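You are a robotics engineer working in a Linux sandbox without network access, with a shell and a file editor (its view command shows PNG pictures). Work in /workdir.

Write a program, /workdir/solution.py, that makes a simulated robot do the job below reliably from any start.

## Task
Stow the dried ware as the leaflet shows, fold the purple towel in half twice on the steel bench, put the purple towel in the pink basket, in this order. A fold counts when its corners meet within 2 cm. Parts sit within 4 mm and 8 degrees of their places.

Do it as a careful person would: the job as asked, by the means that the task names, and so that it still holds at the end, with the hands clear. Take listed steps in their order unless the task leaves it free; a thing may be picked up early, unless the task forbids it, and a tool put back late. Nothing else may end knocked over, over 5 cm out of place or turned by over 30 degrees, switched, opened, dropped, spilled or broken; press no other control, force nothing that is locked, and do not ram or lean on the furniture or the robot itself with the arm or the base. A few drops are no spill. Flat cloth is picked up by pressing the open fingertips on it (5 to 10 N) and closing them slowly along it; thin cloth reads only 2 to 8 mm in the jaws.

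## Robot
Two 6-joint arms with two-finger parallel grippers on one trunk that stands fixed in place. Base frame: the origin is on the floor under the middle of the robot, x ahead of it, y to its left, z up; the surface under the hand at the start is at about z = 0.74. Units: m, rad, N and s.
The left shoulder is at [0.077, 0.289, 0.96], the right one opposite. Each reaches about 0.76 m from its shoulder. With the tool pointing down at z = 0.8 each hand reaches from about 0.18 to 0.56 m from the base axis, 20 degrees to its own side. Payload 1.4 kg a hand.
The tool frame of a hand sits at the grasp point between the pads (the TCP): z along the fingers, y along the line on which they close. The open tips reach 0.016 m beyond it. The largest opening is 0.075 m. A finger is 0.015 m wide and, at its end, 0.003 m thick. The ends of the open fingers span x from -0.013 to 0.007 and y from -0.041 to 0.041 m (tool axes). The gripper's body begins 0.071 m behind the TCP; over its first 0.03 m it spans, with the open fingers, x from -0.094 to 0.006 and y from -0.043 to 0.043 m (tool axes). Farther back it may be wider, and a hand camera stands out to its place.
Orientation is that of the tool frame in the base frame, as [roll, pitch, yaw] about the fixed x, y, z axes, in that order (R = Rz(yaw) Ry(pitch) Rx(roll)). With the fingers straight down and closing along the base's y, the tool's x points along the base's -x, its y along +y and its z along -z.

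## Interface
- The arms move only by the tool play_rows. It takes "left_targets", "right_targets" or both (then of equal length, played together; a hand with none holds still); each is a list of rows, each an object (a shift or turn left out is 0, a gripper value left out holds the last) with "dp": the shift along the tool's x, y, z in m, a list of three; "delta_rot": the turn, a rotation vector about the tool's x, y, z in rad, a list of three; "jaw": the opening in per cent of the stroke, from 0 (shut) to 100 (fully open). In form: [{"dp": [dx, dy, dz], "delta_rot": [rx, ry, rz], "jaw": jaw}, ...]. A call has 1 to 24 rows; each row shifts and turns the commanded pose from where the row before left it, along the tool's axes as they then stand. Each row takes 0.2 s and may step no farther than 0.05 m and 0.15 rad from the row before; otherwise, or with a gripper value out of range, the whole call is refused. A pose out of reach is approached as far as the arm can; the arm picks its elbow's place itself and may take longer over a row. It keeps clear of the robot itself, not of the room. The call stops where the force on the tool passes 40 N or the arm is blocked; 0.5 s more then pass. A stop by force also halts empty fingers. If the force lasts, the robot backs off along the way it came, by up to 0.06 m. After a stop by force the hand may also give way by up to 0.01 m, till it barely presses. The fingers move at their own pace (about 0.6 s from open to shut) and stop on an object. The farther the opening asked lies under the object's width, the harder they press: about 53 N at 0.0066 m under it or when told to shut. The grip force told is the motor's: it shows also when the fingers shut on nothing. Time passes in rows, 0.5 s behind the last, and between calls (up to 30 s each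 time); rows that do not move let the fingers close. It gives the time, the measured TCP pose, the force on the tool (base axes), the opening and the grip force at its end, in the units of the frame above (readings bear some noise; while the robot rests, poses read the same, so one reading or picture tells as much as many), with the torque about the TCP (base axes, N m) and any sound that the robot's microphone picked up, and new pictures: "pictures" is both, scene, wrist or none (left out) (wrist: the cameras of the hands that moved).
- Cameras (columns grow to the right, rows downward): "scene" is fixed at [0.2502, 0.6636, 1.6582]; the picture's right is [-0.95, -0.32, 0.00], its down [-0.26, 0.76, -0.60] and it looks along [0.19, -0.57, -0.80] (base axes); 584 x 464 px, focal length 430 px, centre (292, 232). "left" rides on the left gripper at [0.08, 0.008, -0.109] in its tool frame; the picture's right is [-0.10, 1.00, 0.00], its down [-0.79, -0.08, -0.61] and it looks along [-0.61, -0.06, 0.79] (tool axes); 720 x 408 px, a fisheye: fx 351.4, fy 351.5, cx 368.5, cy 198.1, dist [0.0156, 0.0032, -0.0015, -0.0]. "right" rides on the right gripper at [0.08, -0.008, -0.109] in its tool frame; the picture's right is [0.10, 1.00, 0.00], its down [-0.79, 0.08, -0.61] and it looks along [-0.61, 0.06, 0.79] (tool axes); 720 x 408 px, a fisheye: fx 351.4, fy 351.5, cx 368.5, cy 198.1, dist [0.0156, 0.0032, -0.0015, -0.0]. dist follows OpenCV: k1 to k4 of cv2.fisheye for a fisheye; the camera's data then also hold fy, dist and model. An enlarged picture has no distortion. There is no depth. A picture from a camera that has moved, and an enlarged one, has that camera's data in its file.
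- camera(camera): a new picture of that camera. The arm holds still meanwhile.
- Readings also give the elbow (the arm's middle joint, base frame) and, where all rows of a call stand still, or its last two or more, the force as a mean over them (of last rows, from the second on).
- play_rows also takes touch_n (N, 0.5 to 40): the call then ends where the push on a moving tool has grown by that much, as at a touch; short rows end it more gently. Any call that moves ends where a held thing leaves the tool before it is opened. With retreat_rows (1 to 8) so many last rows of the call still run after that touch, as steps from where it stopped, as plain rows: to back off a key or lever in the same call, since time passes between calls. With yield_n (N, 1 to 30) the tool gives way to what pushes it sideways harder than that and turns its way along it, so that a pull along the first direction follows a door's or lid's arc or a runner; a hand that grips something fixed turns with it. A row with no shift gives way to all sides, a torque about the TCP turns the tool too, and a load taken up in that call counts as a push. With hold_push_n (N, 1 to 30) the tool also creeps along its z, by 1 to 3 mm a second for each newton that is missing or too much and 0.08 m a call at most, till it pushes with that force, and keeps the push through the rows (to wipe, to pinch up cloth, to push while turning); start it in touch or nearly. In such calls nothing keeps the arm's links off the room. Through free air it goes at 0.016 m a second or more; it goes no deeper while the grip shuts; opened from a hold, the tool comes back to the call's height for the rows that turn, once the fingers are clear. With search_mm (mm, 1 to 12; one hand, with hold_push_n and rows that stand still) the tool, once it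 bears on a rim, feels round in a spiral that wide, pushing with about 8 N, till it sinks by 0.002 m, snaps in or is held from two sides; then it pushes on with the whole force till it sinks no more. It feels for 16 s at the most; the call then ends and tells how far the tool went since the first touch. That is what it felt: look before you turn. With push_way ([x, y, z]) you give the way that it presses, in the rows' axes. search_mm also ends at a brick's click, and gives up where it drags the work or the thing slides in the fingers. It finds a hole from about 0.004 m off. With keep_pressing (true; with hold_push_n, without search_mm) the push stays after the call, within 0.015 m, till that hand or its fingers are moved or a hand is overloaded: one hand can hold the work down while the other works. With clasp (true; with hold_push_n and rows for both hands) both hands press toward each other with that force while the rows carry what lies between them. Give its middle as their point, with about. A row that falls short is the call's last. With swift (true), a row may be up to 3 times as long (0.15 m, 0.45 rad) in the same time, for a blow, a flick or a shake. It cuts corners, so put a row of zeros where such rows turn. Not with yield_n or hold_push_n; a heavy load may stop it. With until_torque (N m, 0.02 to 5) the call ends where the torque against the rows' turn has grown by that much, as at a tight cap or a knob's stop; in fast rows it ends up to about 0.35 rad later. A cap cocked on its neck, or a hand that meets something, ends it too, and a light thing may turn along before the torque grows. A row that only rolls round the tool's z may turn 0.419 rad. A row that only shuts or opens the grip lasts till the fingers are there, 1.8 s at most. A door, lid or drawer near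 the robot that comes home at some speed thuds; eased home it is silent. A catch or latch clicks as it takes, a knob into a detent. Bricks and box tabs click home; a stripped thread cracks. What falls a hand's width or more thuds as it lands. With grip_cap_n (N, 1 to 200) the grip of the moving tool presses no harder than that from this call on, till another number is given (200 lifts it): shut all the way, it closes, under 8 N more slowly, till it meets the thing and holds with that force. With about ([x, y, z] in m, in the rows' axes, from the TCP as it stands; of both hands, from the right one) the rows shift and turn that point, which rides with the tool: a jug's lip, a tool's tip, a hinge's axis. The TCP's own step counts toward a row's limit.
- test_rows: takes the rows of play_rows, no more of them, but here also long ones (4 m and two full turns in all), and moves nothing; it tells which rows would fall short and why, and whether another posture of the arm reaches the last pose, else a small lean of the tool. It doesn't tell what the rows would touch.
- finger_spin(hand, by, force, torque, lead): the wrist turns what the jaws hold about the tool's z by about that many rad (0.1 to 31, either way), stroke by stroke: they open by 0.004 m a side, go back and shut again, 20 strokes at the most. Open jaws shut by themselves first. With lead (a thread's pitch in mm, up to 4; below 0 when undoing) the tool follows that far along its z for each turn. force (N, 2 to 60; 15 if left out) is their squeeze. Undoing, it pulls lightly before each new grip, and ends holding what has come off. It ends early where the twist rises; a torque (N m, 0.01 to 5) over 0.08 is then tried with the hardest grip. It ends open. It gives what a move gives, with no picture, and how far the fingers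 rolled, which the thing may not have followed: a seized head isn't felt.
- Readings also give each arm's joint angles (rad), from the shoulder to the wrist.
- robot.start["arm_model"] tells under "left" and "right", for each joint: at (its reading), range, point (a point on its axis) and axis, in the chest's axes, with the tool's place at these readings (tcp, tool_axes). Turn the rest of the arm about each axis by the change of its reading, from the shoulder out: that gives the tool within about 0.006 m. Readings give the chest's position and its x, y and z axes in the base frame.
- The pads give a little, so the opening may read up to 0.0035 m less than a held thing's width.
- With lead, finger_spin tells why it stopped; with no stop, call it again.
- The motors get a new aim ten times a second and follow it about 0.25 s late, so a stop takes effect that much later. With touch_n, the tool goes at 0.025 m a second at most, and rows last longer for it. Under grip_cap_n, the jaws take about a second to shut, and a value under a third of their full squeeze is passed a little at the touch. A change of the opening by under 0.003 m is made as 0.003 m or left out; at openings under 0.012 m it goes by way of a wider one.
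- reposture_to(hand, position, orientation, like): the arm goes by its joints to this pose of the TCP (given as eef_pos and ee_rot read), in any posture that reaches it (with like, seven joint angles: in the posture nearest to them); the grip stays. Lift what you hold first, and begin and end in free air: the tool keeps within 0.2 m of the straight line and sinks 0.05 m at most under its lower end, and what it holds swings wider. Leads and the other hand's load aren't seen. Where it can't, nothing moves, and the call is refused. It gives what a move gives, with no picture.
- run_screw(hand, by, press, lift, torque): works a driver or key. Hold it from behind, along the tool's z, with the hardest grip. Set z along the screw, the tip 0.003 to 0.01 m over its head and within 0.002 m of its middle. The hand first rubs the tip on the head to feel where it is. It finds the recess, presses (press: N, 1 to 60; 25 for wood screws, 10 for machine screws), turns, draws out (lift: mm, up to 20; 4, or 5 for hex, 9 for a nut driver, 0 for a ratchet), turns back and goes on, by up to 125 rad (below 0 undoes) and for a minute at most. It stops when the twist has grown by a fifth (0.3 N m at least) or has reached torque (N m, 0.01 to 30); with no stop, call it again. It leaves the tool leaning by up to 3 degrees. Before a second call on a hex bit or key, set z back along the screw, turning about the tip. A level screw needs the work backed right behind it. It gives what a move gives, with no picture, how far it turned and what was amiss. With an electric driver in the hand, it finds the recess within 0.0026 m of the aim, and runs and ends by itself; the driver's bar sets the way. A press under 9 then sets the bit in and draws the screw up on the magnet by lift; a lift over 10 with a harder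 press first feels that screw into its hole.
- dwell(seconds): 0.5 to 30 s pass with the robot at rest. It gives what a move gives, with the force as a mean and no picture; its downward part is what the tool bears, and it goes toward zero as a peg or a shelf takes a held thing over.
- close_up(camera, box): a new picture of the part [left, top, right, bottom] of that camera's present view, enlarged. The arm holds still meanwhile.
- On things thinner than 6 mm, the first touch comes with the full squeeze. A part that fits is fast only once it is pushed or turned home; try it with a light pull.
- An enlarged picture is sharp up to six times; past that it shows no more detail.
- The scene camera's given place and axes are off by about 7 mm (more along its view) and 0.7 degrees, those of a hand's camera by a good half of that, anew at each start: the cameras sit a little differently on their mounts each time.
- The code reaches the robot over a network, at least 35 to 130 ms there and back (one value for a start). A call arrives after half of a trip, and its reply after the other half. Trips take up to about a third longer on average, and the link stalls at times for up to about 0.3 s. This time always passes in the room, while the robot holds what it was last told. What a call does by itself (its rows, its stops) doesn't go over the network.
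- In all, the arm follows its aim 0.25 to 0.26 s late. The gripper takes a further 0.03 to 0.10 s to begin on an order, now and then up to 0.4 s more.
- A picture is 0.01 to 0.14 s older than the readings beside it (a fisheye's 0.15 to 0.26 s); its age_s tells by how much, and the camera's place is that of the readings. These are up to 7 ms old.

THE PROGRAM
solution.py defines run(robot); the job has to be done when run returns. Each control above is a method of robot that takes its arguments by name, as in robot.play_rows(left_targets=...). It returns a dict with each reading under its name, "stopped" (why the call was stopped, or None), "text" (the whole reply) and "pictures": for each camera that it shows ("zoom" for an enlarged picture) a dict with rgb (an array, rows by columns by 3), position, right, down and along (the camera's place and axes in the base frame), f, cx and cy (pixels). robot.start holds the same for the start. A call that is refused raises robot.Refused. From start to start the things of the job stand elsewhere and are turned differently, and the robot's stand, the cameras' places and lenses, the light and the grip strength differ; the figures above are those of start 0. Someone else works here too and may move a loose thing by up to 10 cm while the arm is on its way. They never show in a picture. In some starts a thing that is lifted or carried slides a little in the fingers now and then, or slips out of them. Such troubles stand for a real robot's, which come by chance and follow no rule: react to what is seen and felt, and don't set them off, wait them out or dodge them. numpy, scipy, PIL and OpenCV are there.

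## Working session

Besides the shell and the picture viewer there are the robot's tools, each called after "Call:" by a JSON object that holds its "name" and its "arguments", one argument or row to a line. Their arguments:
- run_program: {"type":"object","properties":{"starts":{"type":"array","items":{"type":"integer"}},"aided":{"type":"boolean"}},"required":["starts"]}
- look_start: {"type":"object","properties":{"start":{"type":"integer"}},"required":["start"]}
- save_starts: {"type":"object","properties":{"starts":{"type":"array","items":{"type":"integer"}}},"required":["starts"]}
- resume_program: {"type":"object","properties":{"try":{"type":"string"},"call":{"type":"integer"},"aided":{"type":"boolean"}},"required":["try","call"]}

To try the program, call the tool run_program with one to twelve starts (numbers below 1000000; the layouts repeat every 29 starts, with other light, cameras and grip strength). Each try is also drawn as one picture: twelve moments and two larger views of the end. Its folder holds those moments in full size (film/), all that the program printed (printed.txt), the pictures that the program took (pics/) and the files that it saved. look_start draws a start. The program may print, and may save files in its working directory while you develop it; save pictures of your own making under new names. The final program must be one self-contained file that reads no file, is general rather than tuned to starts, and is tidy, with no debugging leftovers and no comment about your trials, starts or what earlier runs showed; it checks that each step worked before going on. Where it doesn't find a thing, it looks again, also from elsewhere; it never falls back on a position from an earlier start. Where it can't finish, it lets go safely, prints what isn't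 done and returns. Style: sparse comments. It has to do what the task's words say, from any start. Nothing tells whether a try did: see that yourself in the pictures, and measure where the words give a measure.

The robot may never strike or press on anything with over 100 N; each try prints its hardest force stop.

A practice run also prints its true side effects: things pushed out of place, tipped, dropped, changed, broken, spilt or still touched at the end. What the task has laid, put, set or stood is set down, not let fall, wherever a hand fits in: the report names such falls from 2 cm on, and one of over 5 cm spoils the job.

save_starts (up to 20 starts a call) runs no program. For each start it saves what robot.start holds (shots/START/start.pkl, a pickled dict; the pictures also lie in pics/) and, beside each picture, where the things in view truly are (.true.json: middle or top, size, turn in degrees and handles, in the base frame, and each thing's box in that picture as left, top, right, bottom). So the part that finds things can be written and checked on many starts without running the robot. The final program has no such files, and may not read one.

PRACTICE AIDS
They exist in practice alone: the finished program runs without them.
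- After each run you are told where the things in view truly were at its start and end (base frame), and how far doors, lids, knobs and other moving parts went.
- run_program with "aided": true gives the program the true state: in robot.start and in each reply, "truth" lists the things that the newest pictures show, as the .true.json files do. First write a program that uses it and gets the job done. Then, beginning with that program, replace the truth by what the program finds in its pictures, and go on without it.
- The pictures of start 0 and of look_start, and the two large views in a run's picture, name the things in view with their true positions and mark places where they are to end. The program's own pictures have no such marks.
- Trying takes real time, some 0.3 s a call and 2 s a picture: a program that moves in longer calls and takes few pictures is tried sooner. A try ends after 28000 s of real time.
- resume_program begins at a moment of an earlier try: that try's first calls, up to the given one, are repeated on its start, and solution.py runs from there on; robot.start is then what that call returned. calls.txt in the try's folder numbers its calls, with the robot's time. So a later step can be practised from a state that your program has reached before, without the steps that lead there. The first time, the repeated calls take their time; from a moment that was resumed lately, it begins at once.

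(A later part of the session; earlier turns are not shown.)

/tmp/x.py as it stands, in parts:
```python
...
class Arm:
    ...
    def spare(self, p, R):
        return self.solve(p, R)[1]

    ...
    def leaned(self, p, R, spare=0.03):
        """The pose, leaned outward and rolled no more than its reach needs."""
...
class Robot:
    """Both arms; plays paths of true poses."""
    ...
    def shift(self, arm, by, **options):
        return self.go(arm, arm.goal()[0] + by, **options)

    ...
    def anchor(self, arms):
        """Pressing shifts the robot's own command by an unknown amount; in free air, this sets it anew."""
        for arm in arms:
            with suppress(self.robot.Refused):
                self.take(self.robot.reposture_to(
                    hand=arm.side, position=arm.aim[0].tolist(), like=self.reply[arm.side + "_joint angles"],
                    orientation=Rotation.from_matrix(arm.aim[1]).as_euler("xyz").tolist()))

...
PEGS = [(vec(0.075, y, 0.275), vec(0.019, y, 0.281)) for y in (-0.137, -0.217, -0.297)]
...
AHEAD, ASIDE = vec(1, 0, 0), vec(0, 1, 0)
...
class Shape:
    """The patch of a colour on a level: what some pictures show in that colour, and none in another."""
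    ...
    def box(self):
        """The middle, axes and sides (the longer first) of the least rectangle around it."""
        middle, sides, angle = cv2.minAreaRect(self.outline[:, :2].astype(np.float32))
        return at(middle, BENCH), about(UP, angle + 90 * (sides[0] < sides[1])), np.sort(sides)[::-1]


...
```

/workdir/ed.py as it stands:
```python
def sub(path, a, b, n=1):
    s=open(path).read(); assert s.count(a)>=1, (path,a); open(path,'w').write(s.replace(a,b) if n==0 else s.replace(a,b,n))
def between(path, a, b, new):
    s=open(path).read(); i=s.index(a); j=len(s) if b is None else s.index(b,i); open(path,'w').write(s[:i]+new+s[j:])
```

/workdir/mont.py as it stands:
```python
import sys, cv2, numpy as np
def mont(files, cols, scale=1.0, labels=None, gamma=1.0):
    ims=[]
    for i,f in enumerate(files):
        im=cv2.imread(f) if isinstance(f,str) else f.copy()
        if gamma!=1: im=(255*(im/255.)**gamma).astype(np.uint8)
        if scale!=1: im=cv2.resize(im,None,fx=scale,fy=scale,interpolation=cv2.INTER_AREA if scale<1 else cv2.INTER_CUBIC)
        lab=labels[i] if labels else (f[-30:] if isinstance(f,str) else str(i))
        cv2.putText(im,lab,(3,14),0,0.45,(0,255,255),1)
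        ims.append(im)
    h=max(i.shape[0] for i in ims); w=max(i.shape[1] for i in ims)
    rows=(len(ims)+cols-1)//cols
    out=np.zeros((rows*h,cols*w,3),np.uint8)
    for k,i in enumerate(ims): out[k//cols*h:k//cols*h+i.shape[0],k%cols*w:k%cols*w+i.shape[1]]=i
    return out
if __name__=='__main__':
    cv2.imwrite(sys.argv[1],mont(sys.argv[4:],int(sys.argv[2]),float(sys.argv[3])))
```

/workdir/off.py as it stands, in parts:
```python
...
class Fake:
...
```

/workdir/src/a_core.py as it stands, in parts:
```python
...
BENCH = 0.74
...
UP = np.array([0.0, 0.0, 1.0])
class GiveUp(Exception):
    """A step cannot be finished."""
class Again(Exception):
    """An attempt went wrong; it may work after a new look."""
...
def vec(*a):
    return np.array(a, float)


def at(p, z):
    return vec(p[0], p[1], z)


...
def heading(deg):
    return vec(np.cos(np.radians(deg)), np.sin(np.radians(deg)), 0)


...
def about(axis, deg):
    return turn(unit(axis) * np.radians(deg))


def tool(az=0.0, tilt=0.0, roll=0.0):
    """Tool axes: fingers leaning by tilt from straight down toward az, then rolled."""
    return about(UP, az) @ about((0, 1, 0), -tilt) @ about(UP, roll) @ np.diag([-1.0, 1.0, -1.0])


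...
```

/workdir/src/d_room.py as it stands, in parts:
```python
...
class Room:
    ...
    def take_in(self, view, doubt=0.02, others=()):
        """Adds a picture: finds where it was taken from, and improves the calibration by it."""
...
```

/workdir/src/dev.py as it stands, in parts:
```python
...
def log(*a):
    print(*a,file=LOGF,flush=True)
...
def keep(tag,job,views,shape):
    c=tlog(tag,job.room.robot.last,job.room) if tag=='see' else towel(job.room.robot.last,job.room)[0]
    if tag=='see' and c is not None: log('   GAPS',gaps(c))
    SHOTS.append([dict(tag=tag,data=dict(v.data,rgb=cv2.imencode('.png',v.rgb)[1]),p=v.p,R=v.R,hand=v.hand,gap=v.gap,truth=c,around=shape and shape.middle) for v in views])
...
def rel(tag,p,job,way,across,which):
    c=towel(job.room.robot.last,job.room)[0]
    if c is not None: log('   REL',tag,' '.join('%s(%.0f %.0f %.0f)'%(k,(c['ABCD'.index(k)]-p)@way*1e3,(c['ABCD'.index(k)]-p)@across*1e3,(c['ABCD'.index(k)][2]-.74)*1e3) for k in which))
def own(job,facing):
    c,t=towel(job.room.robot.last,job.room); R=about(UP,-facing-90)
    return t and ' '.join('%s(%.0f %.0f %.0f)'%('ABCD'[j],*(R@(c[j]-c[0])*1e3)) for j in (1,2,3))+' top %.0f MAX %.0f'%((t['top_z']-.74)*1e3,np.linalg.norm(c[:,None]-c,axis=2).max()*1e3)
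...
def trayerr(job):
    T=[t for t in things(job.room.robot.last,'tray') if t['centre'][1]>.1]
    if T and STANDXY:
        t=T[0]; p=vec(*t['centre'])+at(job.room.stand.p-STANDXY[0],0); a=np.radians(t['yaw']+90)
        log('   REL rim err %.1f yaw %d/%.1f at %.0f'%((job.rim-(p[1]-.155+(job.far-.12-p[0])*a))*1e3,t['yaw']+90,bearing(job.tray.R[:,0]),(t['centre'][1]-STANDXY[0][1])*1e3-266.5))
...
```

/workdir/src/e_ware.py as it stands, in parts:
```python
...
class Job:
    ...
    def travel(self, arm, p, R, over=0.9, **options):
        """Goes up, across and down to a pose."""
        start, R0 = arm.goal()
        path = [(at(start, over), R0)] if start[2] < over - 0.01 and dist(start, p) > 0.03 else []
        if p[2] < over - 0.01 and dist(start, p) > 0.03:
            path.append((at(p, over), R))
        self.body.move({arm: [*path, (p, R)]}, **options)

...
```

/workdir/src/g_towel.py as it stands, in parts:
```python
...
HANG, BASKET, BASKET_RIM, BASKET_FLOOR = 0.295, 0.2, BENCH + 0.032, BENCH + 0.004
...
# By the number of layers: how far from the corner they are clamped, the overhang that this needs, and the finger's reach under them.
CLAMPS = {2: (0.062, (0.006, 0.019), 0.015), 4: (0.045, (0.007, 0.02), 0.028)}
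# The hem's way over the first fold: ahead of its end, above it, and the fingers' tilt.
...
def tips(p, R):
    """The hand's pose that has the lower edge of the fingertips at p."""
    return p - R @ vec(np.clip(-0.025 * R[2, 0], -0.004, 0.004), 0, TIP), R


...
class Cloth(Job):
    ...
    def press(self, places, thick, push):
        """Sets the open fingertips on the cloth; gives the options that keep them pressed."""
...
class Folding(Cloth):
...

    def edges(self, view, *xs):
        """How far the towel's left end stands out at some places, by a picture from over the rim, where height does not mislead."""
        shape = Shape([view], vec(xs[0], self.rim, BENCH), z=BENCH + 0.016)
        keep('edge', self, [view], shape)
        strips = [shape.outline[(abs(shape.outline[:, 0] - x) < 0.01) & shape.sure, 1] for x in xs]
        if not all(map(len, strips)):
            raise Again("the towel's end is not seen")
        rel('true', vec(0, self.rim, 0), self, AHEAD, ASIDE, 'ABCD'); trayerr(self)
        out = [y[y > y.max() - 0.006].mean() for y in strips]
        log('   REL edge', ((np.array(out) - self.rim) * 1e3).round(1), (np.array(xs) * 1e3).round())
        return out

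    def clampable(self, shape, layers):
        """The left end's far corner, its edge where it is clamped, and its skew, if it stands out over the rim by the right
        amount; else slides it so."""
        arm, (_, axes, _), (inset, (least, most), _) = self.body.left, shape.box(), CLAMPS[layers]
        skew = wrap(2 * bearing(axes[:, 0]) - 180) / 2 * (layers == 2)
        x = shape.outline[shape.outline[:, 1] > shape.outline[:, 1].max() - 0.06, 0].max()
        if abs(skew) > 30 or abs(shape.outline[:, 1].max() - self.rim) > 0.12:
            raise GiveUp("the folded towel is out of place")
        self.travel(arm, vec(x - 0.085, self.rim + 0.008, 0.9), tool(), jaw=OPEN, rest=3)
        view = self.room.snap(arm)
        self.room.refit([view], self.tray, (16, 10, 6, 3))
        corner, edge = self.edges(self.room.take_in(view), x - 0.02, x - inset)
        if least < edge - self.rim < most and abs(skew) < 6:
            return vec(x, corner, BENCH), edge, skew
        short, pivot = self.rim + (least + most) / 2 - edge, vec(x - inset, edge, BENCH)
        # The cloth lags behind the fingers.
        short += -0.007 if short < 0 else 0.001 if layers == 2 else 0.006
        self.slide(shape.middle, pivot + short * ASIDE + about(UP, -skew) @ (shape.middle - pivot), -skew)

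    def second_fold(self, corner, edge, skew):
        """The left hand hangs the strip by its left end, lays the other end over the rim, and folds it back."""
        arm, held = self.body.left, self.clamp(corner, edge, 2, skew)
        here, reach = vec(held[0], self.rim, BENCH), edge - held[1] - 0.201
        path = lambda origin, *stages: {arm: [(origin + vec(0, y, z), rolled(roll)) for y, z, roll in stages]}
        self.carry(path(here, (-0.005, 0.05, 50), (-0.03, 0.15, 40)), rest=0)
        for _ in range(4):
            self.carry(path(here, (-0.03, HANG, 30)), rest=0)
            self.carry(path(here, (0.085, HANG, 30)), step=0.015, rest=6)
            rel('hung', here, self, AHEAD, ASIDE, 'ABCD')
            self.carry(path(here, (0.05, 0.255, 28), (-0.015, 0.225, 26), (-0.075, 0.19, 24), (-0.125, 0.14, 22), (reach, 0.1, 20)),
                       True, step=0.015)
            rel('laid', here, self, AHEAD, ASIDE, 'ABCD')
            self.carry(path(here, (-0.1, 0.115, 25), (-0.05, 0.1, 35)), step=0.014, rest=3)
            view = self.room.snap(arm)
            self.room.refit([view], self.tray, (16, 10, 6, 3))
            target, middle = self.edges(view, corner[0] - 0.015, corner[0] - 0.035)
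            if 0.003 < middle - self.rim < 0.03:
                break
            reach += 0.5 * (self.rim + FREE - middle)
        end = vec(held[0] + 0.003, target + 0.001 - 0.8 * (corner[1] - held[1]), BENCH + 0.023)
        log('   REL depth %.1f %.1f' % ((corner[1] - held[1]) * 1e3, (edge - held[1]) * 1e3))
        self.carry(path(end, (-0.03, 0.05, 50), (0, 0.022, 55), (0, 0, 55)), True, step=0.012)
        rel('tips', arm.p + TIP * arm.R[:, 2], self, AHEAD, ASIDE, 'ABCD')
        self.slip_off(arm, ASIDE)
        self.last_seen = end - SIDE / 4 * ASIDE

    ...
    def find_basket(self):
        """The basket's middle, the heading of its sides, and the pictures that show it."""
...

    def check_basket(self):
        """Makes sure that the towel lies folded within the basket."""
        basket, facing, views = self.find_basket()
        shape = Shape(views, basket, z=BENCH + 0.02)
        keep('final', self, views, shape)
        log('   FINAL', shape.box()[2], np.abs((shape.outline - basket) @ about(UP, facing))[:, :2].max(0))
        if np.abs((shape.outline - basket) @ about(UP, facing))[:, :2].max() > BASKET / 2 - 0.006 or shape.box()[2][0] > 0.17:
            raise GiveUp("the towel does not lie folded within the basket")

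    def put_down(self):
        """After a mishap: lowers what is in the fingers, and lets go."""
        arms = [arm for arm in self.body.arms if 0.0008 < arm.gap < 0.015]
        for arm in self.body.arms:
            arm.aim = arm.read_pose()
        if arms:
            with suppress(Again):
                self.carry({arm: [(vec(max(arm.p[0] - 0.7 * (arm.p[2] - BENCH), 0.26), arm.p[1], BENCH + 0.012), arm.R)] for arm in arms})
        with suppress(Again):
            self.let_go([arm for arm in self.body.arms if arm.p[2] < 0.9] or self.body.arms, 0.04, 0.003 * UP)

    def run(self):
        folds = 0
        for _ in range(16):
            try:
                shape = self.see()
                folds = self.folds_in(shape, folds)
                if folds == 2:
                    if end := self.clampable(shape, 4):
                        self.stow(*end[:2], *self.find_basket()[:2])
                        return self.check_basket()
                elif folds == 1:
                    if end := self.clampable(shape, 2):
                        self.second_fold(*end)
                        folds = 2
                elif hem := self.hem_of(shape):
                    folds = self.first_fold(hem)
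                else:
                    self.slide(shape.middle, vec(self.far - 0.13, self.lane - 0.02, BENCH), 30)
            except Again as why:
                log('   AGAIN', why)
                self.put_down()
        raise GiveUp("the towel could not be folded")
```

```bash
cd /workdir && grep -h " pinched " runs/085_*/log.txt runs/087_*/log.txt | sed 's/.*gap//' | tr '\n' ';'; echo; for s in 155 159 164; do echo == $s; sed -n '/DONE2/,/REL far/p' runs/087_start$s/log.txt | grep -v "held thing" | cut -c1-150; done
```

```text
 2.7 2.4; 3.0 2.6; 3.0 3.0; 3.0 2.8; 2.8 3.0; 2.7 2.7; 2.7 2.4; 2.6 4.8; 2.9 4.8; 2.9 2.9; 2.9 2.6; 4.3 3.1; 2.7 2.7; 5.1 2.6; 2.9 2.1; 2.7 2.7; 2.6 2.4; 2.6 2.3; 4.9 2.6; 2.7 2.0; 2.7 2.7; 2.9 2.5; 2.6 2.6; 2.7 2.9; 2.8 5.0; 4.6 2.9; 2.9 2.8; 2.8 2.8; 2.7 2.7;
== 155
DONE2 (39 -137 155|0,73) (37 -217 156|-2,73) (40 -298 155|-6,73) 739.3 wall 1016
checkpoint room3 466
 744.4 see 361 -224 1 | 333 -128 1 | 224 -92 2 | 266 -340 5 open 0.45 top 54 gap 0.0 0.0
   GAPS 
   box [ 0.2895 -0.2153  0.74  ] 93 244 197 fill 0.658
   hems [1.01, 10.31]
   pinches [(20, 22, 3.22), (-20, 2, 0.61)]
slide [ 0.2864 -0.207   0.743 ] [ 0.3412 -0.09    0.743 ] -9.95031700841156 0.0 right -45 0
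 757.5   pressed 363 -224 1 | 334 -127 1 | 216 -96 2 | 266 -341 5 open 0.46 top 38 gap 0.0 74.4
   slid [-1.9 -1.1]
   slid [-0.6 -0. ]
 770.6 see 417 -120 1 | 402 -22 1 | 267 25 2 | 314 -231 5 open 0.49 top 39 gap 0.0 0.0
   GAPS 
   box [ 0.3494 -0.1063  0.74  ] 88 250 208 fill 0.676
   hems [0.89, 12.32]
   pinches [(0, 12, 0.0), (0, 12, 0.04)]
   hover [-1.8 -0.8  0. ]
   hover [-0.9  0.8  0. ]
 788.0 pinched 414 -122 1 | 401 -22 1 | 284 18 1 | 324 -215 16 open 0.43 top 45 gap 5.1 2.6
   AGAIN too much cloth is in the fingers
 792.2   opened 409 -126 1 | 403 -26 1 | 247 26 1 | 301 -236 15 open 0.51 top 45 gap 39.7 40.2
 800.2 see 409 -126 1 | 403 -26 1 | 247 26 1 | 301 -236 15 open 0.51 top 45 gap 0.0 0.0
   GAPS 
   box [ 0.3477 -0.1081  0.74  ] 88 252 216 fill 0.682
   hems [1.72, 13.02]
   pinches [(0, 12, 0.0), (0, 12, 0.04)]
   hover [-2.4 -0.7  0. ]
   hover [-4.  -0.8  0. ]
 814.5 pinched 405 -129 1 | 404 -27 1 | 262 20 2 | 317 -228 25 open 0.46 top 45 gap 2.9 2.1
   far [ 0.4012 -0.2028  0.743 ] 0.07 short -4
   REL far A(400 -259 3) B(410 13 14)
== 159
DONE2 (37 -137 156|2,73) (38 -217 155|1,73) (39 -298 155|1,72) 878.4 wall 1237
checkpoint room3 507
 883.8 see 352 -231 1 | 324 -135 1 | 215 -99 2 | 257 -347 5 open 0.45 top 54 gap 0.0 0.0
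   GAPS 
   box [ 0.279  -0.2184  0.74  ] 93 244 197 fill 0.658
   hems [1.12, 10.33]
   pinches [(20, 22, 4.64), (-20, 2, 1.78)]
slide [ 0.2755 -0.21    0.743 ] [ 0.3415 -0.0937  0.743 ] -9.251919003795592 0.0 right -60 0
 898.3   pressed 354 -231 1 | 325 -133 1 | 213 -99 2 | 257 -347 5 open 0.45 top 40 gap 0.0 74.8
   slid [-1.1 -2.2]
   slid [0.2 0.4]
 912.7 see 422 -139 1 | 399 -42 1 | 276 11 2 | 315 -244 5 open 0.48 top 48 gap 0.0 0.0
   GAPS 
   box [ 0.347  -0.1173  0.74  ] 87 248 203 fill 0.672
   hems [0.88, 10.21]
   pinches [(0, 12, 0.0), (0, 12, 0.06)]
   hover [-0.7  1.3  0. ]
   hover [-1.2  0.3  0. ]
 931.9 pinched 420 -140 1 | 399 -42 1 | 292 0 2 | 327 -235 6 open 0.42 top 49 gap 4.9 2.6
   AGAIN too much cloth is in the fingers
 936.5   opened 415 -144 1 | 403 -44 1 | 254 9 1 | 303 -251 10 open 0.50 top 51 gap 39.9 39.9
 945.1 see 415 -144 1 | 403 -44 1 | 254 9 1 | 303 -251 10 open 0.50 top 51 gap 0.0 0.0
   GAPS 
   box [ 0.344  -0.1208  0.74  ] 88 252 215 fill 0.666
   hems [1.66, 4.53, 5.14]
   pinches [(0, 12, 0.0), (0, 12, 0.05)]
   hover [-1.4  1.   0. ]
   hover [-2.8  0.5  0. ]
 963.0 pinched 410 -148 1 | 404 -46 1 | 272 3 3 | 314 -239 22 open 0.46 top 50 gap 2.7 2.0
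   far [ 0.404 -0.207  0.743] 0.19 short -4
   REL far A(406 -261 2) B(381 -9 2)
== 164
DONE2 (40 -137 155|3,73) (42 -218 155|4,73) (38 -298 155|3,73) 888.2 wall 1207
checkpoint room3 543
 892.9 see 350 -129 1 | 322 -34 1 | 213 2 2 | 255 -246 5 open 0.45 top 54 gap 0.0 0.0
   GAPS 
   box [ 0.2778 -0.1164  0.74  ] 93 243 196 fill 0.660
   hems [1.26, 3.13, 3.46]
   pinches [(20, 22, 5.0), (-20, 22, 0.53)]
slide [ 0.2741 -0.1084  0.743 ] [0.34  0.015 0.743] 0.7500277619383553 0.0 left -105 0
 904.7   pressed 353 -130 1 | 325 -33 1 | 209 1 2 | 258 -246 8 open 0.45 top 53 gap 74.8 0.0
   slid [ 5.2 -3.7]
   slid [ 3.2 -1.2]
 917.1 see 422 -11 1 | 401 80 1 | 254 118 2 | 331 -127 5 open 0.49 top 53 gap 0.0 0.0
   GAPS 
   box [0.3504 0.0013 0.74  ] 93 244 225 fill 0.636
   hems [0.98, 4.13, 6.18]
   pinches [(0, 12, 0.0), (0, 12, 0.0)]
   hover [-2.9 -0.4  0. ]
   hover [-1.5  0.   0. ]
 936.7 pinched 422 -12 1 | 401 80 1 | 272 112 3 | 338 -118 3 open 0.45 top 52 gap 2.8 5.0
   AGAIN too much cloth is in the fingers
 941.0   opened 420 -15 1 | 401 79 1 | 239 121 1 | 315 -133 2 open 0.51 top 50 gap 39.6 39.6
 949.7 see 420 -15 1 | 401 79 1 | 239 121 1 | 315 -133 2 open 0.51 top 50 gap 0.0 0.0
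   GAPS 
   box [ 0.3415 -0.001   0.74  ] 92 250 223 fill 0.661
   hems [1.0, 10.68]
   pinches [(0, 12, 0.0), (0, 12, 0.0)]
   hover [-3.9 -0.6  0. ]
   hover [-3.4 -1.7  0. ]
 970.6 pinched 418 -17 1 | 400 78 1 | 253 118 3 | 324 -124 2 open 0.48 top 50 gap 4.6 2.9
   AGAIN too much cloth is in the fingers
 980.1   opened 410 -26 1 | 402 70 1 | 235 127 1 | 292 -136 2 open 0.54 top 49 gap 40.5 39.6
 988.6 see 410 -25 1 | 402 71 1 | 235 128 1 | 292 -135 2 open 0.54 top 49 gap 0.0 0.0
   GAPS 
   box [ 0.3397 -0.0038  0.74  ] 88 256 229 fill 0.680
   hems [0.88, 12.52]
   pinches [(0, 12, 0.0), (0, 12, 0.0)]
   hover [-3.4 -0.7  0. ]
   hover [-3.5 -1.7  0. ]
1002.7 pinched 409 -28 1 | 402 69 1 | 251 124 2 | 302 -129 3 open 0.51 top 48 gap 2.9 2.8
   far [ 0.3888 -0.1051  0.743 ] 0.28 short -4
   REL far A(390 -262 2) B(395 10 14)
```

```bash
cd /workdir && cp src/g_towel.py old_g_towel_087.py && cat > /tmp/p5.py <<'EOF'
import sys; sys.path.insert(0,'/workdir')
from ed import *
f='src/g_towel.py'
sub(f,"4: (0.045, (0.007, 0.02), 0.028)}","4: (0.045, (0.009, 0.022), 0.028)}")
between(f,"    def edges(self, view, *xs):","    def clampable(",'''    def edges(self, view, *xs):
        """Where the towel's far edge crosses the rim, and how far its left end stands out at some places; by a picture
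        from over the rim, where height does not mislead."""
        shape = Shape([view], vec(xs[0], self.rim, BENCH), z=BENCH + 0.016)
        keep('edge', self, [view], shape)
        outline = shape.outline[shape.sure]
        strips = [outline[abs(outline[:, 0] - x) < 0.01, 1] for x in xs]
        if not all(map(len, strips)):
            raise Again("the towel's end is not seen")
        rel('true', vec(0, self.rim, 0), self, AHEAD, ASIDE, 'ABCD'); trayerr(self)
        out = [y[y > y.max() - 0.006].mean() for y in strips]
        log('   REL edge', ((np.array(out) - self.rim) * 1e3).round(1), (np.array(xs) * 1e3).round())
        return outline[abs(outline[:, 1] - self.rim) < 0.003, 0].max(initial=0), *out

''')
sub(f,"        corner, edge = self.edges(self.room.take_in(view)","        _, corner, edge = self.edges(self.room.take_in(view)")
sub(f,"""        short += -0.007 if short < 0 else 0.001 if layers == 2 else 0.006
""","""        short = 1.25 * short if short < 0 else short + 0.001 * layers
""")
sub(f,"target, middle = self.edges(view","far, target, middle = self.edges(view")
sub(f,"        end = vec(held[0] + 0.003, target + 0.001 - 0.8 * (corner[1] - held[1]), BENCH + 0.023)\n",
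"""        ahead = 0.8 * np.clip(far - corner[0], 0, 0.025) - 0.0035
        end = vec(held[0] + ahead, target - 0.8 * (corner[1] - held[1]), BENCH + 0.023)
""")
sub(f,"log('   REL depth %.1f %.1f' % ((corner[1] - held[1]) * 1e3, (edge - held[1]) * 1e3))","log('   REL depth %.1f %.1f ahead %.1f' % ((corner[1] - held[1]) * 1e3, (edge - held[1]) * 1e3, ahead * 1e3))")
between(f,"    def check_basket(self):","    def put_down(",'''    def in_basket(self):
        """Makes sure that the towel lies folded within the basket; gives its outline and the basket's heading."""
        basket, facing, views = self.find_basket()
        shape = Shape(views, basket, z=BENCH + 0.02)
        keep('final', self, views, shape)
        log('   FINAL', own(self, facing), shape.box()[2], np.abs((shape.outline - basket) @ about(UP, facing))[:, :2].max(0))
        if np.abs((shape.outline - basket) @ about(UP, facing))[:, :2].max() > BASKET / 2 - 0.006 or shape.box()[2][0] > 0.17:
            raise GiveUp("the towel does not lie folded within the basket")
        return shape.outline, facing

    def pat(self, outline, facing):
        """Presses the corners flat, which the pinches have bent up."""
        arm, inward = self.body.left, heading(facing - 45)
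        p = at(outline[np.argmin(outline @ inward)], BASKET_FLOOR) + 0.015 * inward
        with suppress(Again):
            R = arm.leaned(*tips(p + 0.05 * UP, tool(facing, 15)), 0.08)[1]
            self.travel(arm, *tips(p + 0.06 * UP, R), 0.85, jaw=0.012, rest=1)
            self.press({arm: (p, R)}, 0.012, 4)
        self.body.shift(arm, 0.06 * UP, step=0.015)
        self.body.anchor([arm])

''')
sub(f,"                        return self.check_basket()\n","""                        self.pat(*self.in_basket())
                        self.in_basket()
                        return
""")
EOF
python3 /tmp/p5.py && python3 strip.py /tmp/tidy.py; sed -n '/DONE1/,/DONE2/p' runs/087_start159/log.txt | cut -c1-170 | head -70
```

```text
undefined set() unused set() 2426 lines, longest 140
DONE1 L(0 0 8|0,-3) S(0 0 12|0,2) B(-1 -1 16|0,-2) B(-1 -1 26|0,-2) B(-1 -1 35|0,-2) B(-1 -1 45|0,-1) B(-1 -1 53|0,-0) B(-1 -1 63|0,-0) 473.4 wall 682
checkpoint room2 279
   ladles [0.39 0.35 0.29 0.29 0.28 0.28 0.28 0.27 0.27 0.26 0.2  0.19 0.18 0.16 0.14 0.12 0.11]
fetch (-105, -1, 35, 0) [ 0.3819 -0.4739  0.744 ] -95 490.6
   recheck 0.41 [-3.4 -0.6  2.6] tilt 0.5 err[-22.  -4.   2.] yaw -88/-90 tilt 20/20
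   lifted 0.0024 (583 -574 777) yaw -89 tilt 22
   laid 0.0024 [-2.   2.1  5. ] (394 -563 753) yaw -93 tilt 20
   ladles [0.35]
take 0 526.7
   recheck 0.42 [ 0.3 -4.2 -0. ] tilt 0.9 err[-16.  -5.  -3.] yaw -94/-95 tilt 20/21
   down [-0.6 -0.4  2.4] [-2.2  4.1  6. ]
   in hand  [0.38] [-0.4  0.5  0.9] [ 0.9  3.6 -0.1] tilt 4.5 0.0204
   rack s [0.75 0.32] [ 0.    0.03 -0.    0.06 -0.03 -0.03]
   in hand  [0.54] [ 1.2 -0.2  1.3] [ 0.9 -4.5 -0.5] tilt 96.4 0.0204
   rack s [0.72 0.32] [-0.1   0.03 -0.03  0.   -0.01 -0.01]
   in hand  [0.49] [0.4 0.  0.8] [-0.7 -2.7  0.2] tilt 95.3 0.0204
   before [-0.   0.4  0.3] [ 0.1 -0.2 -2.2] (6 -139 164|0,70)
   in hand  [0.53] [-1.6  0.4  1.5] [-0.5  0.4  0.2] tilt 92.7 0.0204
   in [ 0.2 -1.7  3.2] short 5.4 [-3.  -0.5 -0.9] (24 -137 166|0,71)
   open [-0.1  0.7  2.5] [-1.6 -0.7  0.2] (41 -137 155|2,74)
   rack s [0.47 0.3 ] [ 0.05 -0.03 -0.01 -0.05  0.    0.01]
   peg 0 [[0.4868, 0.039], [0.3038, 0.0302], [0.4692, 0.0384]] x 36.0 (40 -137 155|1,73)
   open [ 0.6 -1.1  1.5] [-0.9  0.2  2.1] (42 -137 155|0,73)
   rack s [0.47 0.3 ] [ 0.05 -0.03 -0.03 -0.07 -0.02  0.01]
   peg 0 [[0.4847, 0.0369], [0.4669, 0.0369], [0.4635, 0.0369]] x 38.1 (42 -137 155|0,73)
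   open [1.3 1.  2.2] [-0.2 -0.9 -0.2] (47 -138 155|-2,73)
   rack  [0.38 0.3 ] [0. 0. 0. 0. 0. 0.]
   rack s [0.78 0.3 ] [-0.16  0.08  0.08  0.16  0.07 -0.01]
   peg 0 [[0.4593, 0.024], [0.4507, 0.0272], [0.364, 0.0361]] x 51.0 (47 -138 155|-2,73)
   open [ 1.5 -0.3  3.8] [-0.4 -0.8 -0.4] (37 -141 156|10,73)
   rack s [0.85 0.29] [-0.11  0.05  0.04  0.09  0.03 -0.01]
   peg 0 [[0.4939, 0.0365], [0.4725, 0.0368], [0.4731, 0.0361]] x 38.5 (37 -138 156|4,73)
   ladles [0.38 0.31 0.12 0.11]
fetch (105, -1, 35, -20) [ 0.3597 -0.6672  0.744 ] 60 626.7
   recheck 0.32 [-2.5 -2.5 -1.4] tilt 1.2 err[-16.  -5.  -1.] yaw 92/90 tilt 20/19
   lifted 0.0027 (638 -611 776) yaw 94 tilt 19
   laid 0.0027 [-1.3  1.4  4.5] (418 -579 753) yaw 64 tilt 20
   ladles [0.33]
take 0 652.9
   recheck 0.47 [ 2.3  0.  -0.9] tilt 0.6 err[-17.  -2.   0.] yaw 65/65 tilt 20/20
   down [-1.9 -0.2 -0.7] [-0.2  0.9  4.9]
   in hand  [0.54] [ 0.9 -0.2  0.9] [ 0.7 -3.  -0.3] tilt 3.2 0.0202
   rack s [0.63 0.32] [ 0.01 -0.02 -0.01 -0.01  0.01 -0.03]
   in hand  [0.52] [0.9 0.2 0.9] [ 0.6 -8.3 -0.2] tilt 99.9 0.0202
   rack s [0.63 0.32] [ 0.03  0.03 -0.02 -0.02 -0.01 -0.01]
   in hand  [0.55] [-0.  -0.1  0.8] [-0.6 -2.5  0.4] tilt 94.9 0.0202
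   before [-0.   0.9  0.2] [-1.1 -0.3 -1.9] (37 -138 156|4,73) (15 -218 166|1,74)
   in hand  [0.57] [0.3 0.  0.2] [-0.  -0.7  0. ] tilt 93.4 0.0202
   in [-0.4  0.3  0.8] short 0.8 [-4.3 -0.2 -0.4] (37 -138 156|4,73) (33 -217 165|1,74)
   open [1.9 1.3 3.8] [-0.3 -0.8 -0.5] (37 -136 156|2,73) (42 -217 155|1,73)
   rack s [0.83 0.3 ] [-0.05  0.01  0.01  0.03  0.02  0.  ]
   peg 1 [[0.5005, 0.0295], [0.4842, 0.0323], [0.4783, 0.0291]] x 45.5 (37 -136 156|2,73) (42 -217 155|1,73)
   open [0.2 0.3 2.9] [-0.5  0.1  0.2] (37 -137 156|2,73) (38 -217 155|1,73)
   rack s [0.78 0.3 ] [-0.13  0.06  0.05  0.13  0.09 -0.02]
   peg 1 [[0.4897, 0.0342], [0.4742, 0.0377], [0.4701, 0.0346]] x 40.8 (37 -137 156|2,73) (38 -217 155|1,73)
   ladles [0.21 0.2  0.18 0.18 0.18 0.16 0.16 0.16 0.16 0.15 0.14 0.14 0.14 0.14 0.14 0.14 0.13 0.13 0.13 0.12 0.12 0.12 0.12 0.12 0.12 0.11 0.1  0.1  0.09 0.09 0.08 0.08
   ladles [0.2  0.18 0.17 0.12]
   ladles [0.31]
fetch (-90, -1, 35, -20) [ 0.3819 -0.4739  0.744 ] -95 752.8
   recheck 0.32 [ 1.5  0.6 -0.9] tilt 0.3 err[-18.  -3.  -1.] yaw -88/-88 tilt 20/20
   lifted 0.0036 (700 -569 779) yaw -84 tilt 18
   laid 0.0036 [-1.3  0.1  4.4] (398 -558 757) yaw -89 tilt 18
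   ladles [0.36]
take -10 780.8
   recheck 0.42 [ 2.7 -2.2 -1.2] tilt 0.3 err[-16.  -4.  -1.] yaw -91/-92 tilt 20/20
   down [-0.4  0.3  0.5] [ 0.4 -0.6  6.9]
   in hand  [0.48] [-0.4  0.4  1.9] [ 1.4  0.3 -0.1] tilt 1.1 0.0199
   AGAIN it does not go on the peg
   ladles [0.34]
take 0 821.1
```

```bash
cd /workdir && cat src/b_arm.py | sed -n 1,201p; grep -h "^take" runs/08[357]_*/log.txt | awk '{print $2}' | sort | uniq -c; grep -n "CLEAR =" -A2 src/*.py
```

```text
class Arm:
    """One arm. All poses given to it and read from it are true ones, by its calibration."""

    # Joint offsets, shift and lean of the foot, shift and turn of the camera on its mount, sag per N m.
    MEAN = np.radians(np.r_[0, -0.4, np.zeros(8), -0.7, np.zeros(6), 0.075, 0.14, 0.45])
    SPREAD = np.r_[[0.01, 0.017, 0.017, 0.05, 0.04, 0.06], [0.015] * 3, [0.005] * 2, [0.004] * 3, [0.005] * 3,
                   np.radians([0.03, 0.06, 0.2])]
    GIVE = sorted(product(range(0, 50, 2), range(-15, 16, 5)), key=lambda give: give[0] + 2.1 * abs(give[1]))

    def __init__(self, robot, side):
        self.robot, self.side = robot, side
        self.chain = Chain(side, robot.start)
        self.sign = self.chain.sign
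        self.foot = self.chain.origin + Chain.AXIS_AT[0]
        self.x, self.mean, self.spread = self.MEAN.copy(), self.MEAN, self.SPREAD
        self.slack = np.zeros(6)
        self.burden = 0.0
        self.reply = robot.start
        self.aim = self.read_pose()
        cam = Camera(robot.start["pictures"][side])
        self.mount = self.aim[1].T @ (cam.p - self.aim[0]), self.aim[1].T @ cam.R

    def read_pose(self):
        return (np.array(self.reply[self.side + "_eef_pos"], float),
                Rotation.from_euler("xyz", self.reply[self.side + "_ee_rot"]).as_matrix())

    @property
    def q(self):
        return np.delete(np.array(self.reply[self.side + "_joint angles"], float), 2)

    @property
    def gap(self):
        return self.reply[self.side + "_finger_gap"]

    @property
    def pose(self):
        return self.true_pose(self.q)

    @property
    def p(self):
        return self.pose[0]

    @property
    def R(self):
        return self.pose[1]

    def bent(self, load, slack):
        return self.x[:6] + np.r_[0, self.x[17:20], 0, 0] * load + slack

    def lean(self):
        return turn(np.r_[self.x[9:11], 0])

    def placed(self, p, R):
        """From the chain's frame to the room."""
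        lean = self.lean()
        return self.foot + self.x[6:9] + (p - self.foot) @ lean.T, lean @ R

    def true_pose(self, q):
        return self.placed(*self.chain.pose(q + self.bent(self.chain.load(q, self.burden), self.slack)))

    def camera_in_hand(self):
        return self.mount[0] + self.x[11:14], turn(self.x[14:17]) @ self.mount[1]

    def solve(self, p, R):
        """Motor angles for a true pose, and the room (rad) left to the limits."""
        lean = self.lean()
        q, stretch = self.chain.solve(self.foot + (p - self.foot - self.x[6:9]) @ lean, lean.T @ R)
        q = q - self.bent(self.chain.load(q, self.burden), self.slack)
        return q, min((q - self.chain.range[:, 0]).min(), (self.chain.range[:, 1] - q).min(), stretch)

    def spare(self, p, R):
        return self.solve(p, R)[1]

    def goal(self):
        """The true pose that the present command stands for."""
        return self.true_pose(self.chain.solve(*self.aim)[0])

    def azimuth(self, p):
        return bearing(np.asarray(p, float)[:2] - self.foot[:2])

    def leaned(self, p, R, spare=0.03):
        """The pose, leaned outward and rolled no more than its reach needs."""
        axis = np.cross(heading(self.azimuth(p)), UP)
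        for lean, roll in self.GIVE:
            axes = about(axis, lean) @ R @ about(UP, roll)
            if self.spare(p, axes) > spare:
                return p, axes
        raise OutOfReach(f"the {self.side} hand cannot reach {np.round(p, 3)}")

    def midway(self, a, b):
        """The pose halfway between two, turned the way round that the wrist can go."""
        return (a[0] + b[0]) / 2, self.true_pose((self.solve(*a)[0] + self.solve(*b)[0]) / 2)[1]

    def row_to(self, aim, jaw=None):
        (p0, R0), (p1, R1) = self.aim, aim
        self.aim = aim
        row = {"dp": (R0.T @ (p1 - p0)).tolist(), "delta_rot": turn_of(R0.T @ R1).tolist()}
        if jaw is not None:
            row["jaw"] = float(np.clip(jaw / OPEN * 100, 0, 100))
        return row


def steps_between(a, b, step, angle):
    return max(1, int(np.ceil(max(np.linalg.norm(b[0] - a[0]) / step,
                                  np.linalg.norm(turn_of(a[1].T @ b[1])) / angle) - 1e-6)))


def blend(a, b, t):
    return a[0] + (b[0] - a[0]) * t, a[1] @ turn(turn_of(a[1].T @ b[1]) * t)


class Robot:
    """Both arms; plays paths of true poses."""

    def __init__(self, robot):
        self.robot = robot
        self.left, self.right = self.arms = Arm(robot, "left"), Arm(robot, "right")
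        self.reply = robot.start

    def take(self, reply):
        self.reply = self.left.reply = self.right.reply = reply
        return reply

    def play(self, rows, **options):
        """rows: {arm: list}. Tells whether it ended at a touch that was asked for; other stops raise Again."""
        count = len(next(iter(rows.values())))
        size = int(np.ceil(count / np.ceil(count / 24)))
        for i in range(0, count, size):
            try:
                reply = self.take(self.robot.play_rows(
                    **{arm.side + "_targets": r[i:i + size] for arm, r in rows.items()}, **options))
                stopped = reply["stopped"] or ("out of reach" if "hand out of reach" in reply["text"] else None)
            except self.robot.Refused as why:
                stopped = f"refused: {why}"
            if stopped:
                for arm in rows:
                    arm.aim = arm.read_pose()
                if "as much as was asked" in stopped:
                    return True
                raise (OutOfReach if "reach" in stopped else Again)(stopped)
        for arm in rows:
            if "hold_push_n" in options or np.linalg.norm(arm.read_pose()[0] - arm.aim[0]) > 0.02:
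                arm.aim = arm.read_pose()
        return False

    def aims(self, paths, step, angle):
        """Commands along paths {arm: [(p, R), ...]} of equal length; R None keeps the axes."""
        now, aims = {arm: arm.goal() for arm in paths}, []
        for legs in zip(*paths.values()):
            to = {arm: (np.asarray(p, float), now[arm][1] if R is None else R) for arm, (p, R) in zip(paths, legs)}
            stages = [to]
            if any(np.linalg.norm(turn_of(now[arm][1].T @ to[arm][1])) > 1.6 for arm in paths):
                stages = [{arm: arm.midway(now[arm], to[arm]) for arm in paths}, to]
            for to in stages:
                n = max(steps_between(now[arm], to[arm], step, angle) for arm in paths)
                aims += [{arm: arm.chain.pose(arm.solve(*arm.leaned(*blend(now[arm], to[arm], (i + 1) / n)))[0])
                          for arm in paths} for i in range(n)]
                now = to
        return aims

    def move(self, paths, step=0.035, angle=0.12, jaw=None, rest=0, **options):
        rows = {arm: [] for arm in paths}
        for aims in self.aims(paths, step, angle):
            n = max(steps_between(arm.aim, aim, 0.049, 0.147) for arm, aim in aims.items())
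            for arm, aim in aims.items():
                rows[arm] += [arm.row_to(blend(arm.aim, aim, 1 / (n - i)), jaw) for i in range(n)]
        for arm in paths:
            rows[arm] += [{}] * rest
        return self.play(rows, **options)

    def go(self, arm, p, R=None, **options):
        return self.move({arm: [(p, R)]}, **options)

    def shift(self, arm, by, **options):
        return self.go(arm, arm.goal()[0] + by, **options)

    def trim(self, arm, p, R, within=0.001, tries=3):
        """Corrects the command till the soft joints have brought the hand to a pose."""
        for _ in range(tries):
            (at_p, at_R), (aim_p, aim_R) = arm.pose, arm.goal()
            if np.linalg.norm(p - at_p) < within and np.linalg.norm(turn_of(R @ at_R.T)) < 0.02:
                break
            self.go(arm, aim_p + p - at_p, R @ at_R.T @ aim_R, step=0.01, rest=1)

    def grip(self, arms, gap, rows=1, by=0 * UP, **options):
        """Brings the jaws to a gap, in so many even rows, while the hands shift by a little."""
        return self.play({arm: [arm.row_to((arm.aim[0] + arm.aim[1] @ arm.R.T @ by / rows, arm.aim[1]), g)
                                for g in np.linspace(arm.gap, gap, rows + 1)[1:]] for arm in arms}, **options)

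    def anchor(self, arms):
        """Pressing shifts the robot's own command by an unknown amount; in free air, this sets it anew."""
        for arm in arms:
            with suppress(self.robot.Refused):
                self.take(self.robot.reposture_to(
                    hand=arm.side, position=arm.aim[0].tolist(), like=self.reply[arm.side + "_joint angles"],
                    orientation=Rotation.from_matrix(arm.aim[1]).as_euler("xyz").tolist()))

    def dwell(self, seconds=0.5):
        return self.take(self.robot.dwell(seconds=seconds))
      6 -10
     95 0
src/d_room.py:5:CLEAR = {BOWL: 0.47, SMALL_BASIN: 0.21, LARGE_BASIN: 0.21, LADLE: 0.25}
src/d_room.py-6-STANDING, ASKEW = vec(0.004, 0.004, 0.001, 0.015, 0.015, 1e-5), vec(0.004, 0.004, 0.005, 0.08, 0.08, 1e-5)
src/d_room.py-7-
```

```bash
cd /workdir && cat > t75.py <<'EOF'
from off import *
b=Robot(Fake(0)); arm=b.right
for S in ((.595,-.181),(.645,-.031),(.595,-.081),(.645,-.131)):
    print(S)
    for peg in range(3):
        ring=vec(S[0],S[1]+.1242,BENCH)
        print(' peg',peg,'tilt',[(t,round(float(arm.spare(ring+PEGS[peg][1]-vec(.075,0,0),tool(0,t))),2)) for t in (70,80,90,100,110,115)],'aside',[(a,round(float(arm.spare(ring+PEGS[peg][1]-vec(0,0,.012)-.07*heading(a),tool(a,90))),2)) for a in (-35,-25,25,35)])
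EOF
python3 t75.py; grep -h -A3 "^take -10" runs/08[357]_*/log.txt | cut -c1-120; grep -B3 -A8 "rack is not seen" runs/087_start16[14]/log.txt | cut -c1-170
```

```text
(0.595, -0.181)
 peg 0 tilt [(70, 1.04), (80, 0.87), (90, 0.61), (100, 0.23), (110, -0.14), (115, -0.31)] aside [(-35, 0.34), (-25, 0.56), (25, 0.57), (35, 0.59)]
 peg 1 tilt [(70, 0.98), (80, 0.8), (90, 0.6), (100, 0.22), (110, -0.16), (115, -0.33)] aside [(-35, 0.5), (-25, 0.6), (25, 0.58), (35, 0.62)]
 peg 2 tilt [(70, 0.99), (80, 0.82), (90, 0.61), (100, 0.22), (110, -0.15), (115, -0.33)] aside [(-35, 0.61), (-25, 0.57), (25, 0.61), (35, 0.44)]
(0.645, -0.031)
 peg 0 tilt [(70, 1.0), (80, 0.95), (90, 0.77), (100, 0.4), (110, 0.07), (115, -0.08)] aside [(-35, 0.16), (-25, 0.36), (25, 0.68), (35, 0.69)]
 peg 1 tilt [(70, 1.14), (80, 1.06), (90, 0.7), (100, 0.34), (110, 0.0), (115, -0.15)] aside [(-35, 0.28), (-25, 0.48), (25, 0.64), (35, 0.66)]
 peg 2 tilt [(70, 1.24), (80, 1.01), (90, 0.66), (100, 0.3), (110, -0.04), (115, -0.19)] aside [(-35, 0.41), (-25, 0.63), (25, 0.63), (35, 0.67)]
(0.595, -0.081)
 peg 0 tilt [(70, 1.03), (80, 0.98), (90, 0.66), (100, 0.27), (110, -0.09), (115, -0.26)] aside [(-35, 0.17), (-25, 0.37), (25, 0.58), (35, 0.6)]
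 peg 1 tilt [(70, 1.07), (80, 0.9), (90, 0.62), (100, 0.23), (110, -0.14), (115, -0.3)] aside [(-35, 0.3), (-25, 0.51), (25, 0.57), (35, 0.59)]
 peg 2 tilt [(70, 0.99), (80, 0.81), (90, 0.61), (100, 0.22), (110, -0.15), (115, -0.33)] aside [(-35, 0.46), (-25, 0.61), (25, 0.57), (35, 0.61)]
(0.645, -0.131)
 peg 0 tilt [(70, 1.18), (80, 1.05), (90, 0.69), (100, 0.32), (110, -0.01), (115, -0.16)] aside [(-35, 0.31), (-25, 0.52), (25, 0.63), (35, 0.66)]
 peg 1 tilt [(70, 1.22), (80, 1.01), (90, 0.65), (100, 0.29), (110, -0.04), (115, -0.2)] aside [(-35, 0.45), (-25, 0.68), (25, 0.63), (35, 0.67)]
 peg 2 tilt [(70, 1.18), (80, 0.99), (90, 0.64), (100, 0.29), (110, -0.05), (115, -0.21)] aside [(-35, 0.62), (-25, 0.65), (25, 0.65), (35, 0.6)]
take -10 615.6
   recheck 0.41 [-1.8 -1.9 -0.3] tilt 1.5 err[-0. -1. -0.] yaw -92/-91 tilt 20/21
   down [-0.2  0.2  0.1] [-2.5  2.6  7.9]
   in hand  [0.44] [ 2.5  0.1 -0.1] [0.5 0.3 0.6] tilt 2.3 0.0204
--
take -10 797.1
   recheck 0.40 [-1.4 -2.  -0.6] tilt 1.3 err[ 0. -1. -0.] yaw -90/-90 tilt 20/21
   down [0.  0.  0.7] [0.4 0.8 8.2]
   in hand  [0.42] [ 2.7  0.1 -0.2] [0.5 0.1 0.7] tilt 1.8 0.02
--
take -10 512.1
   recheck 0.38 [-2.  -3.5 -0.9] tilt 3.0 err[-1. -1. -2.] yaw -74/-73 tilt 20/21
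   down [1.9 0.1 2.2] [-2.3  1.6  8. ]
   in hand  [0.45] [0.6 0.2 1. ] [ 1.5  1.8 -0.3] tilt 4.8 0.0202
--
take -10 780.8
   recheck 0.42 [ 2.7 -2.2 -1.2] tilt 0.3 err[-16.  -4.  -1.] yaw -91/-92 tilt 20/20
   down [-0.4  0.3  0.5] [ 0.4 -0.6  6.9]
   in hand  [0.48] [-0.4  0.4  1.9] [ 1.4  0.3 -0.1] tilt 1.1 0.0199
--
take -10 538.9
   recheck 0.40 [-2.3 -3.   0.4] tilt 3.5 err[ 3. -1. -1.] yaw -77/-76 tilt 20/21
   down [ 0.8 -1.1  0.8] [ 0.1 -0.5  8. ]
   in hand  [0.43] [2.7 0.1 0.5] [ 0.1 -1.3  0.4] tilt 3.8 0.0204
--
take -10 649.7
   recheck 0.45 [-1.5 -2.1  0.5] tilt 0.9 err[ 4. -2. -0.] yaw -90/-89 tilt 20/21
   down [ 0.2 -0.9  1.3] [0.5 1.4 5.5]
   in hand  [0.39] [ 2.2  0.2 -0.2] [-0.6 -0.9  0.8] tilt 1.6 0.0202
runs/087_start161/log.txt-   rack  [0.41 0.31] [ 0.  0.  0.  0. -0.  0.]
runs/087_start161/log.txt-   rack  [0.47 0.31] [0. 0. 0. 0. 0. 0.]
runs/087_start161/log.txt-   rack  [0.46 0.31] [0. 0. 0. 0. 0. 0.]
runs/087_start161/log.txt:   AGAIN the rack is not seen
runs/087_start161/log.txt-   rack  [0.32 0.32] [0. 0. 0. 0. 0. 0.]
runs/087_start161/log.txt-   rack s [0.62 0.32] [-0.12  0.01  0.03  0.05  0.06 -0.02]
runs/087_start161/log.txt-   peg 2 [[0.4951, 0.0332], [0.4723, 0.0334], [0.4728, 0.0322]] x 41.8 (42 -137 155|3,73) (41 -217 155|1,73) (40 -298 155|-1,73)
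runs/087_start161/log.txt-   rack s [0.76 0.31] [-0.01  0.03  0.03  0.05  0.   -0.  ]
runs/087_start161/log.txt-   peg 1 [[0.4645, 0.0319], [0.4423, 0.0321], [0.4458, 0.031]] x 43.1 (42 -137 155|3,73) (41 -217 155|1,73) (40 -298 155|-1,73)
runs/087_start161/log.txt-   rack s [0.75 0.3 ] [ 0.03  0.01 -0.01 -0.   -0.04  0.01]
runs/087_start161/log.txt-   peg 0 [[0.4034, 0.0295], [0.3813, 0.03], [0.3858, 0.0292]] x 45.5 (42 -137 155|3,73) (41 -217 155|1,73) (40 -298 155|-1,73)
runs/087_start161/log.txt-   open [0.7 0.6 1.7] [ 1.2 -0.5  0.2] (38 -137 156|1,73) (41 -217 155|1,73) (41 -298 155|-2,73)
--
runs/087_start164/log.txt-   rack  [0.43 0.31] [0. 0. 0. 0. 0. 0.]
runs/087_start164/log.txt-   rack  [0.45 0.31] [0. 0. 0. 0. 0. 0.]
runs/087_start164/log.txt-   rack  [0.46 0.31] [0. 0. 0. 0. 0. 0.]
runs/087_start164/log.txt:   AGAIN the rack is not seen
runs/087_start164/log.txt-   rack s [0.7  0.31] [ 0.07 -0.   -0.    0.   -0.05  0.01]
runs/087_start164/log.txt-   peg 1 [[0.4243, 0.0325], [0.4083, 0.0332], [0.3994, 0.0312]] x 42.5 (40 -137 155|3,73) (41 -219 155|4,72)
runs/087_start164/log.txt-   ladles [0.29 0.29 0.29 0.28 0.28 0.27 0.27 0.17 0.15 0.15 0.14]
runs/087_start164/log.txt-fetch (-90, -1, 35, 0) [ 0.4185 -0.4034  0.744 ] -115 759.3
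runs/087_start164/log.txt-   recheck 0.30 [-0.6 -2.9 -1.4] tilt 0.8 err[-19.  -3.  -0.] yaw -93/-93 tilt 20/20
runs/087_start164/log.txt-   lifted 0.0036 (689 -476 775) yaw -98 tilt 21
runs/087_start164/log.txt-   laid 0.0038 [-4.5  2.4  8.4] (387 -476 753) yaw -120 tilt 20
runs/087_start164/log.txt-   ladles [0.36]
```

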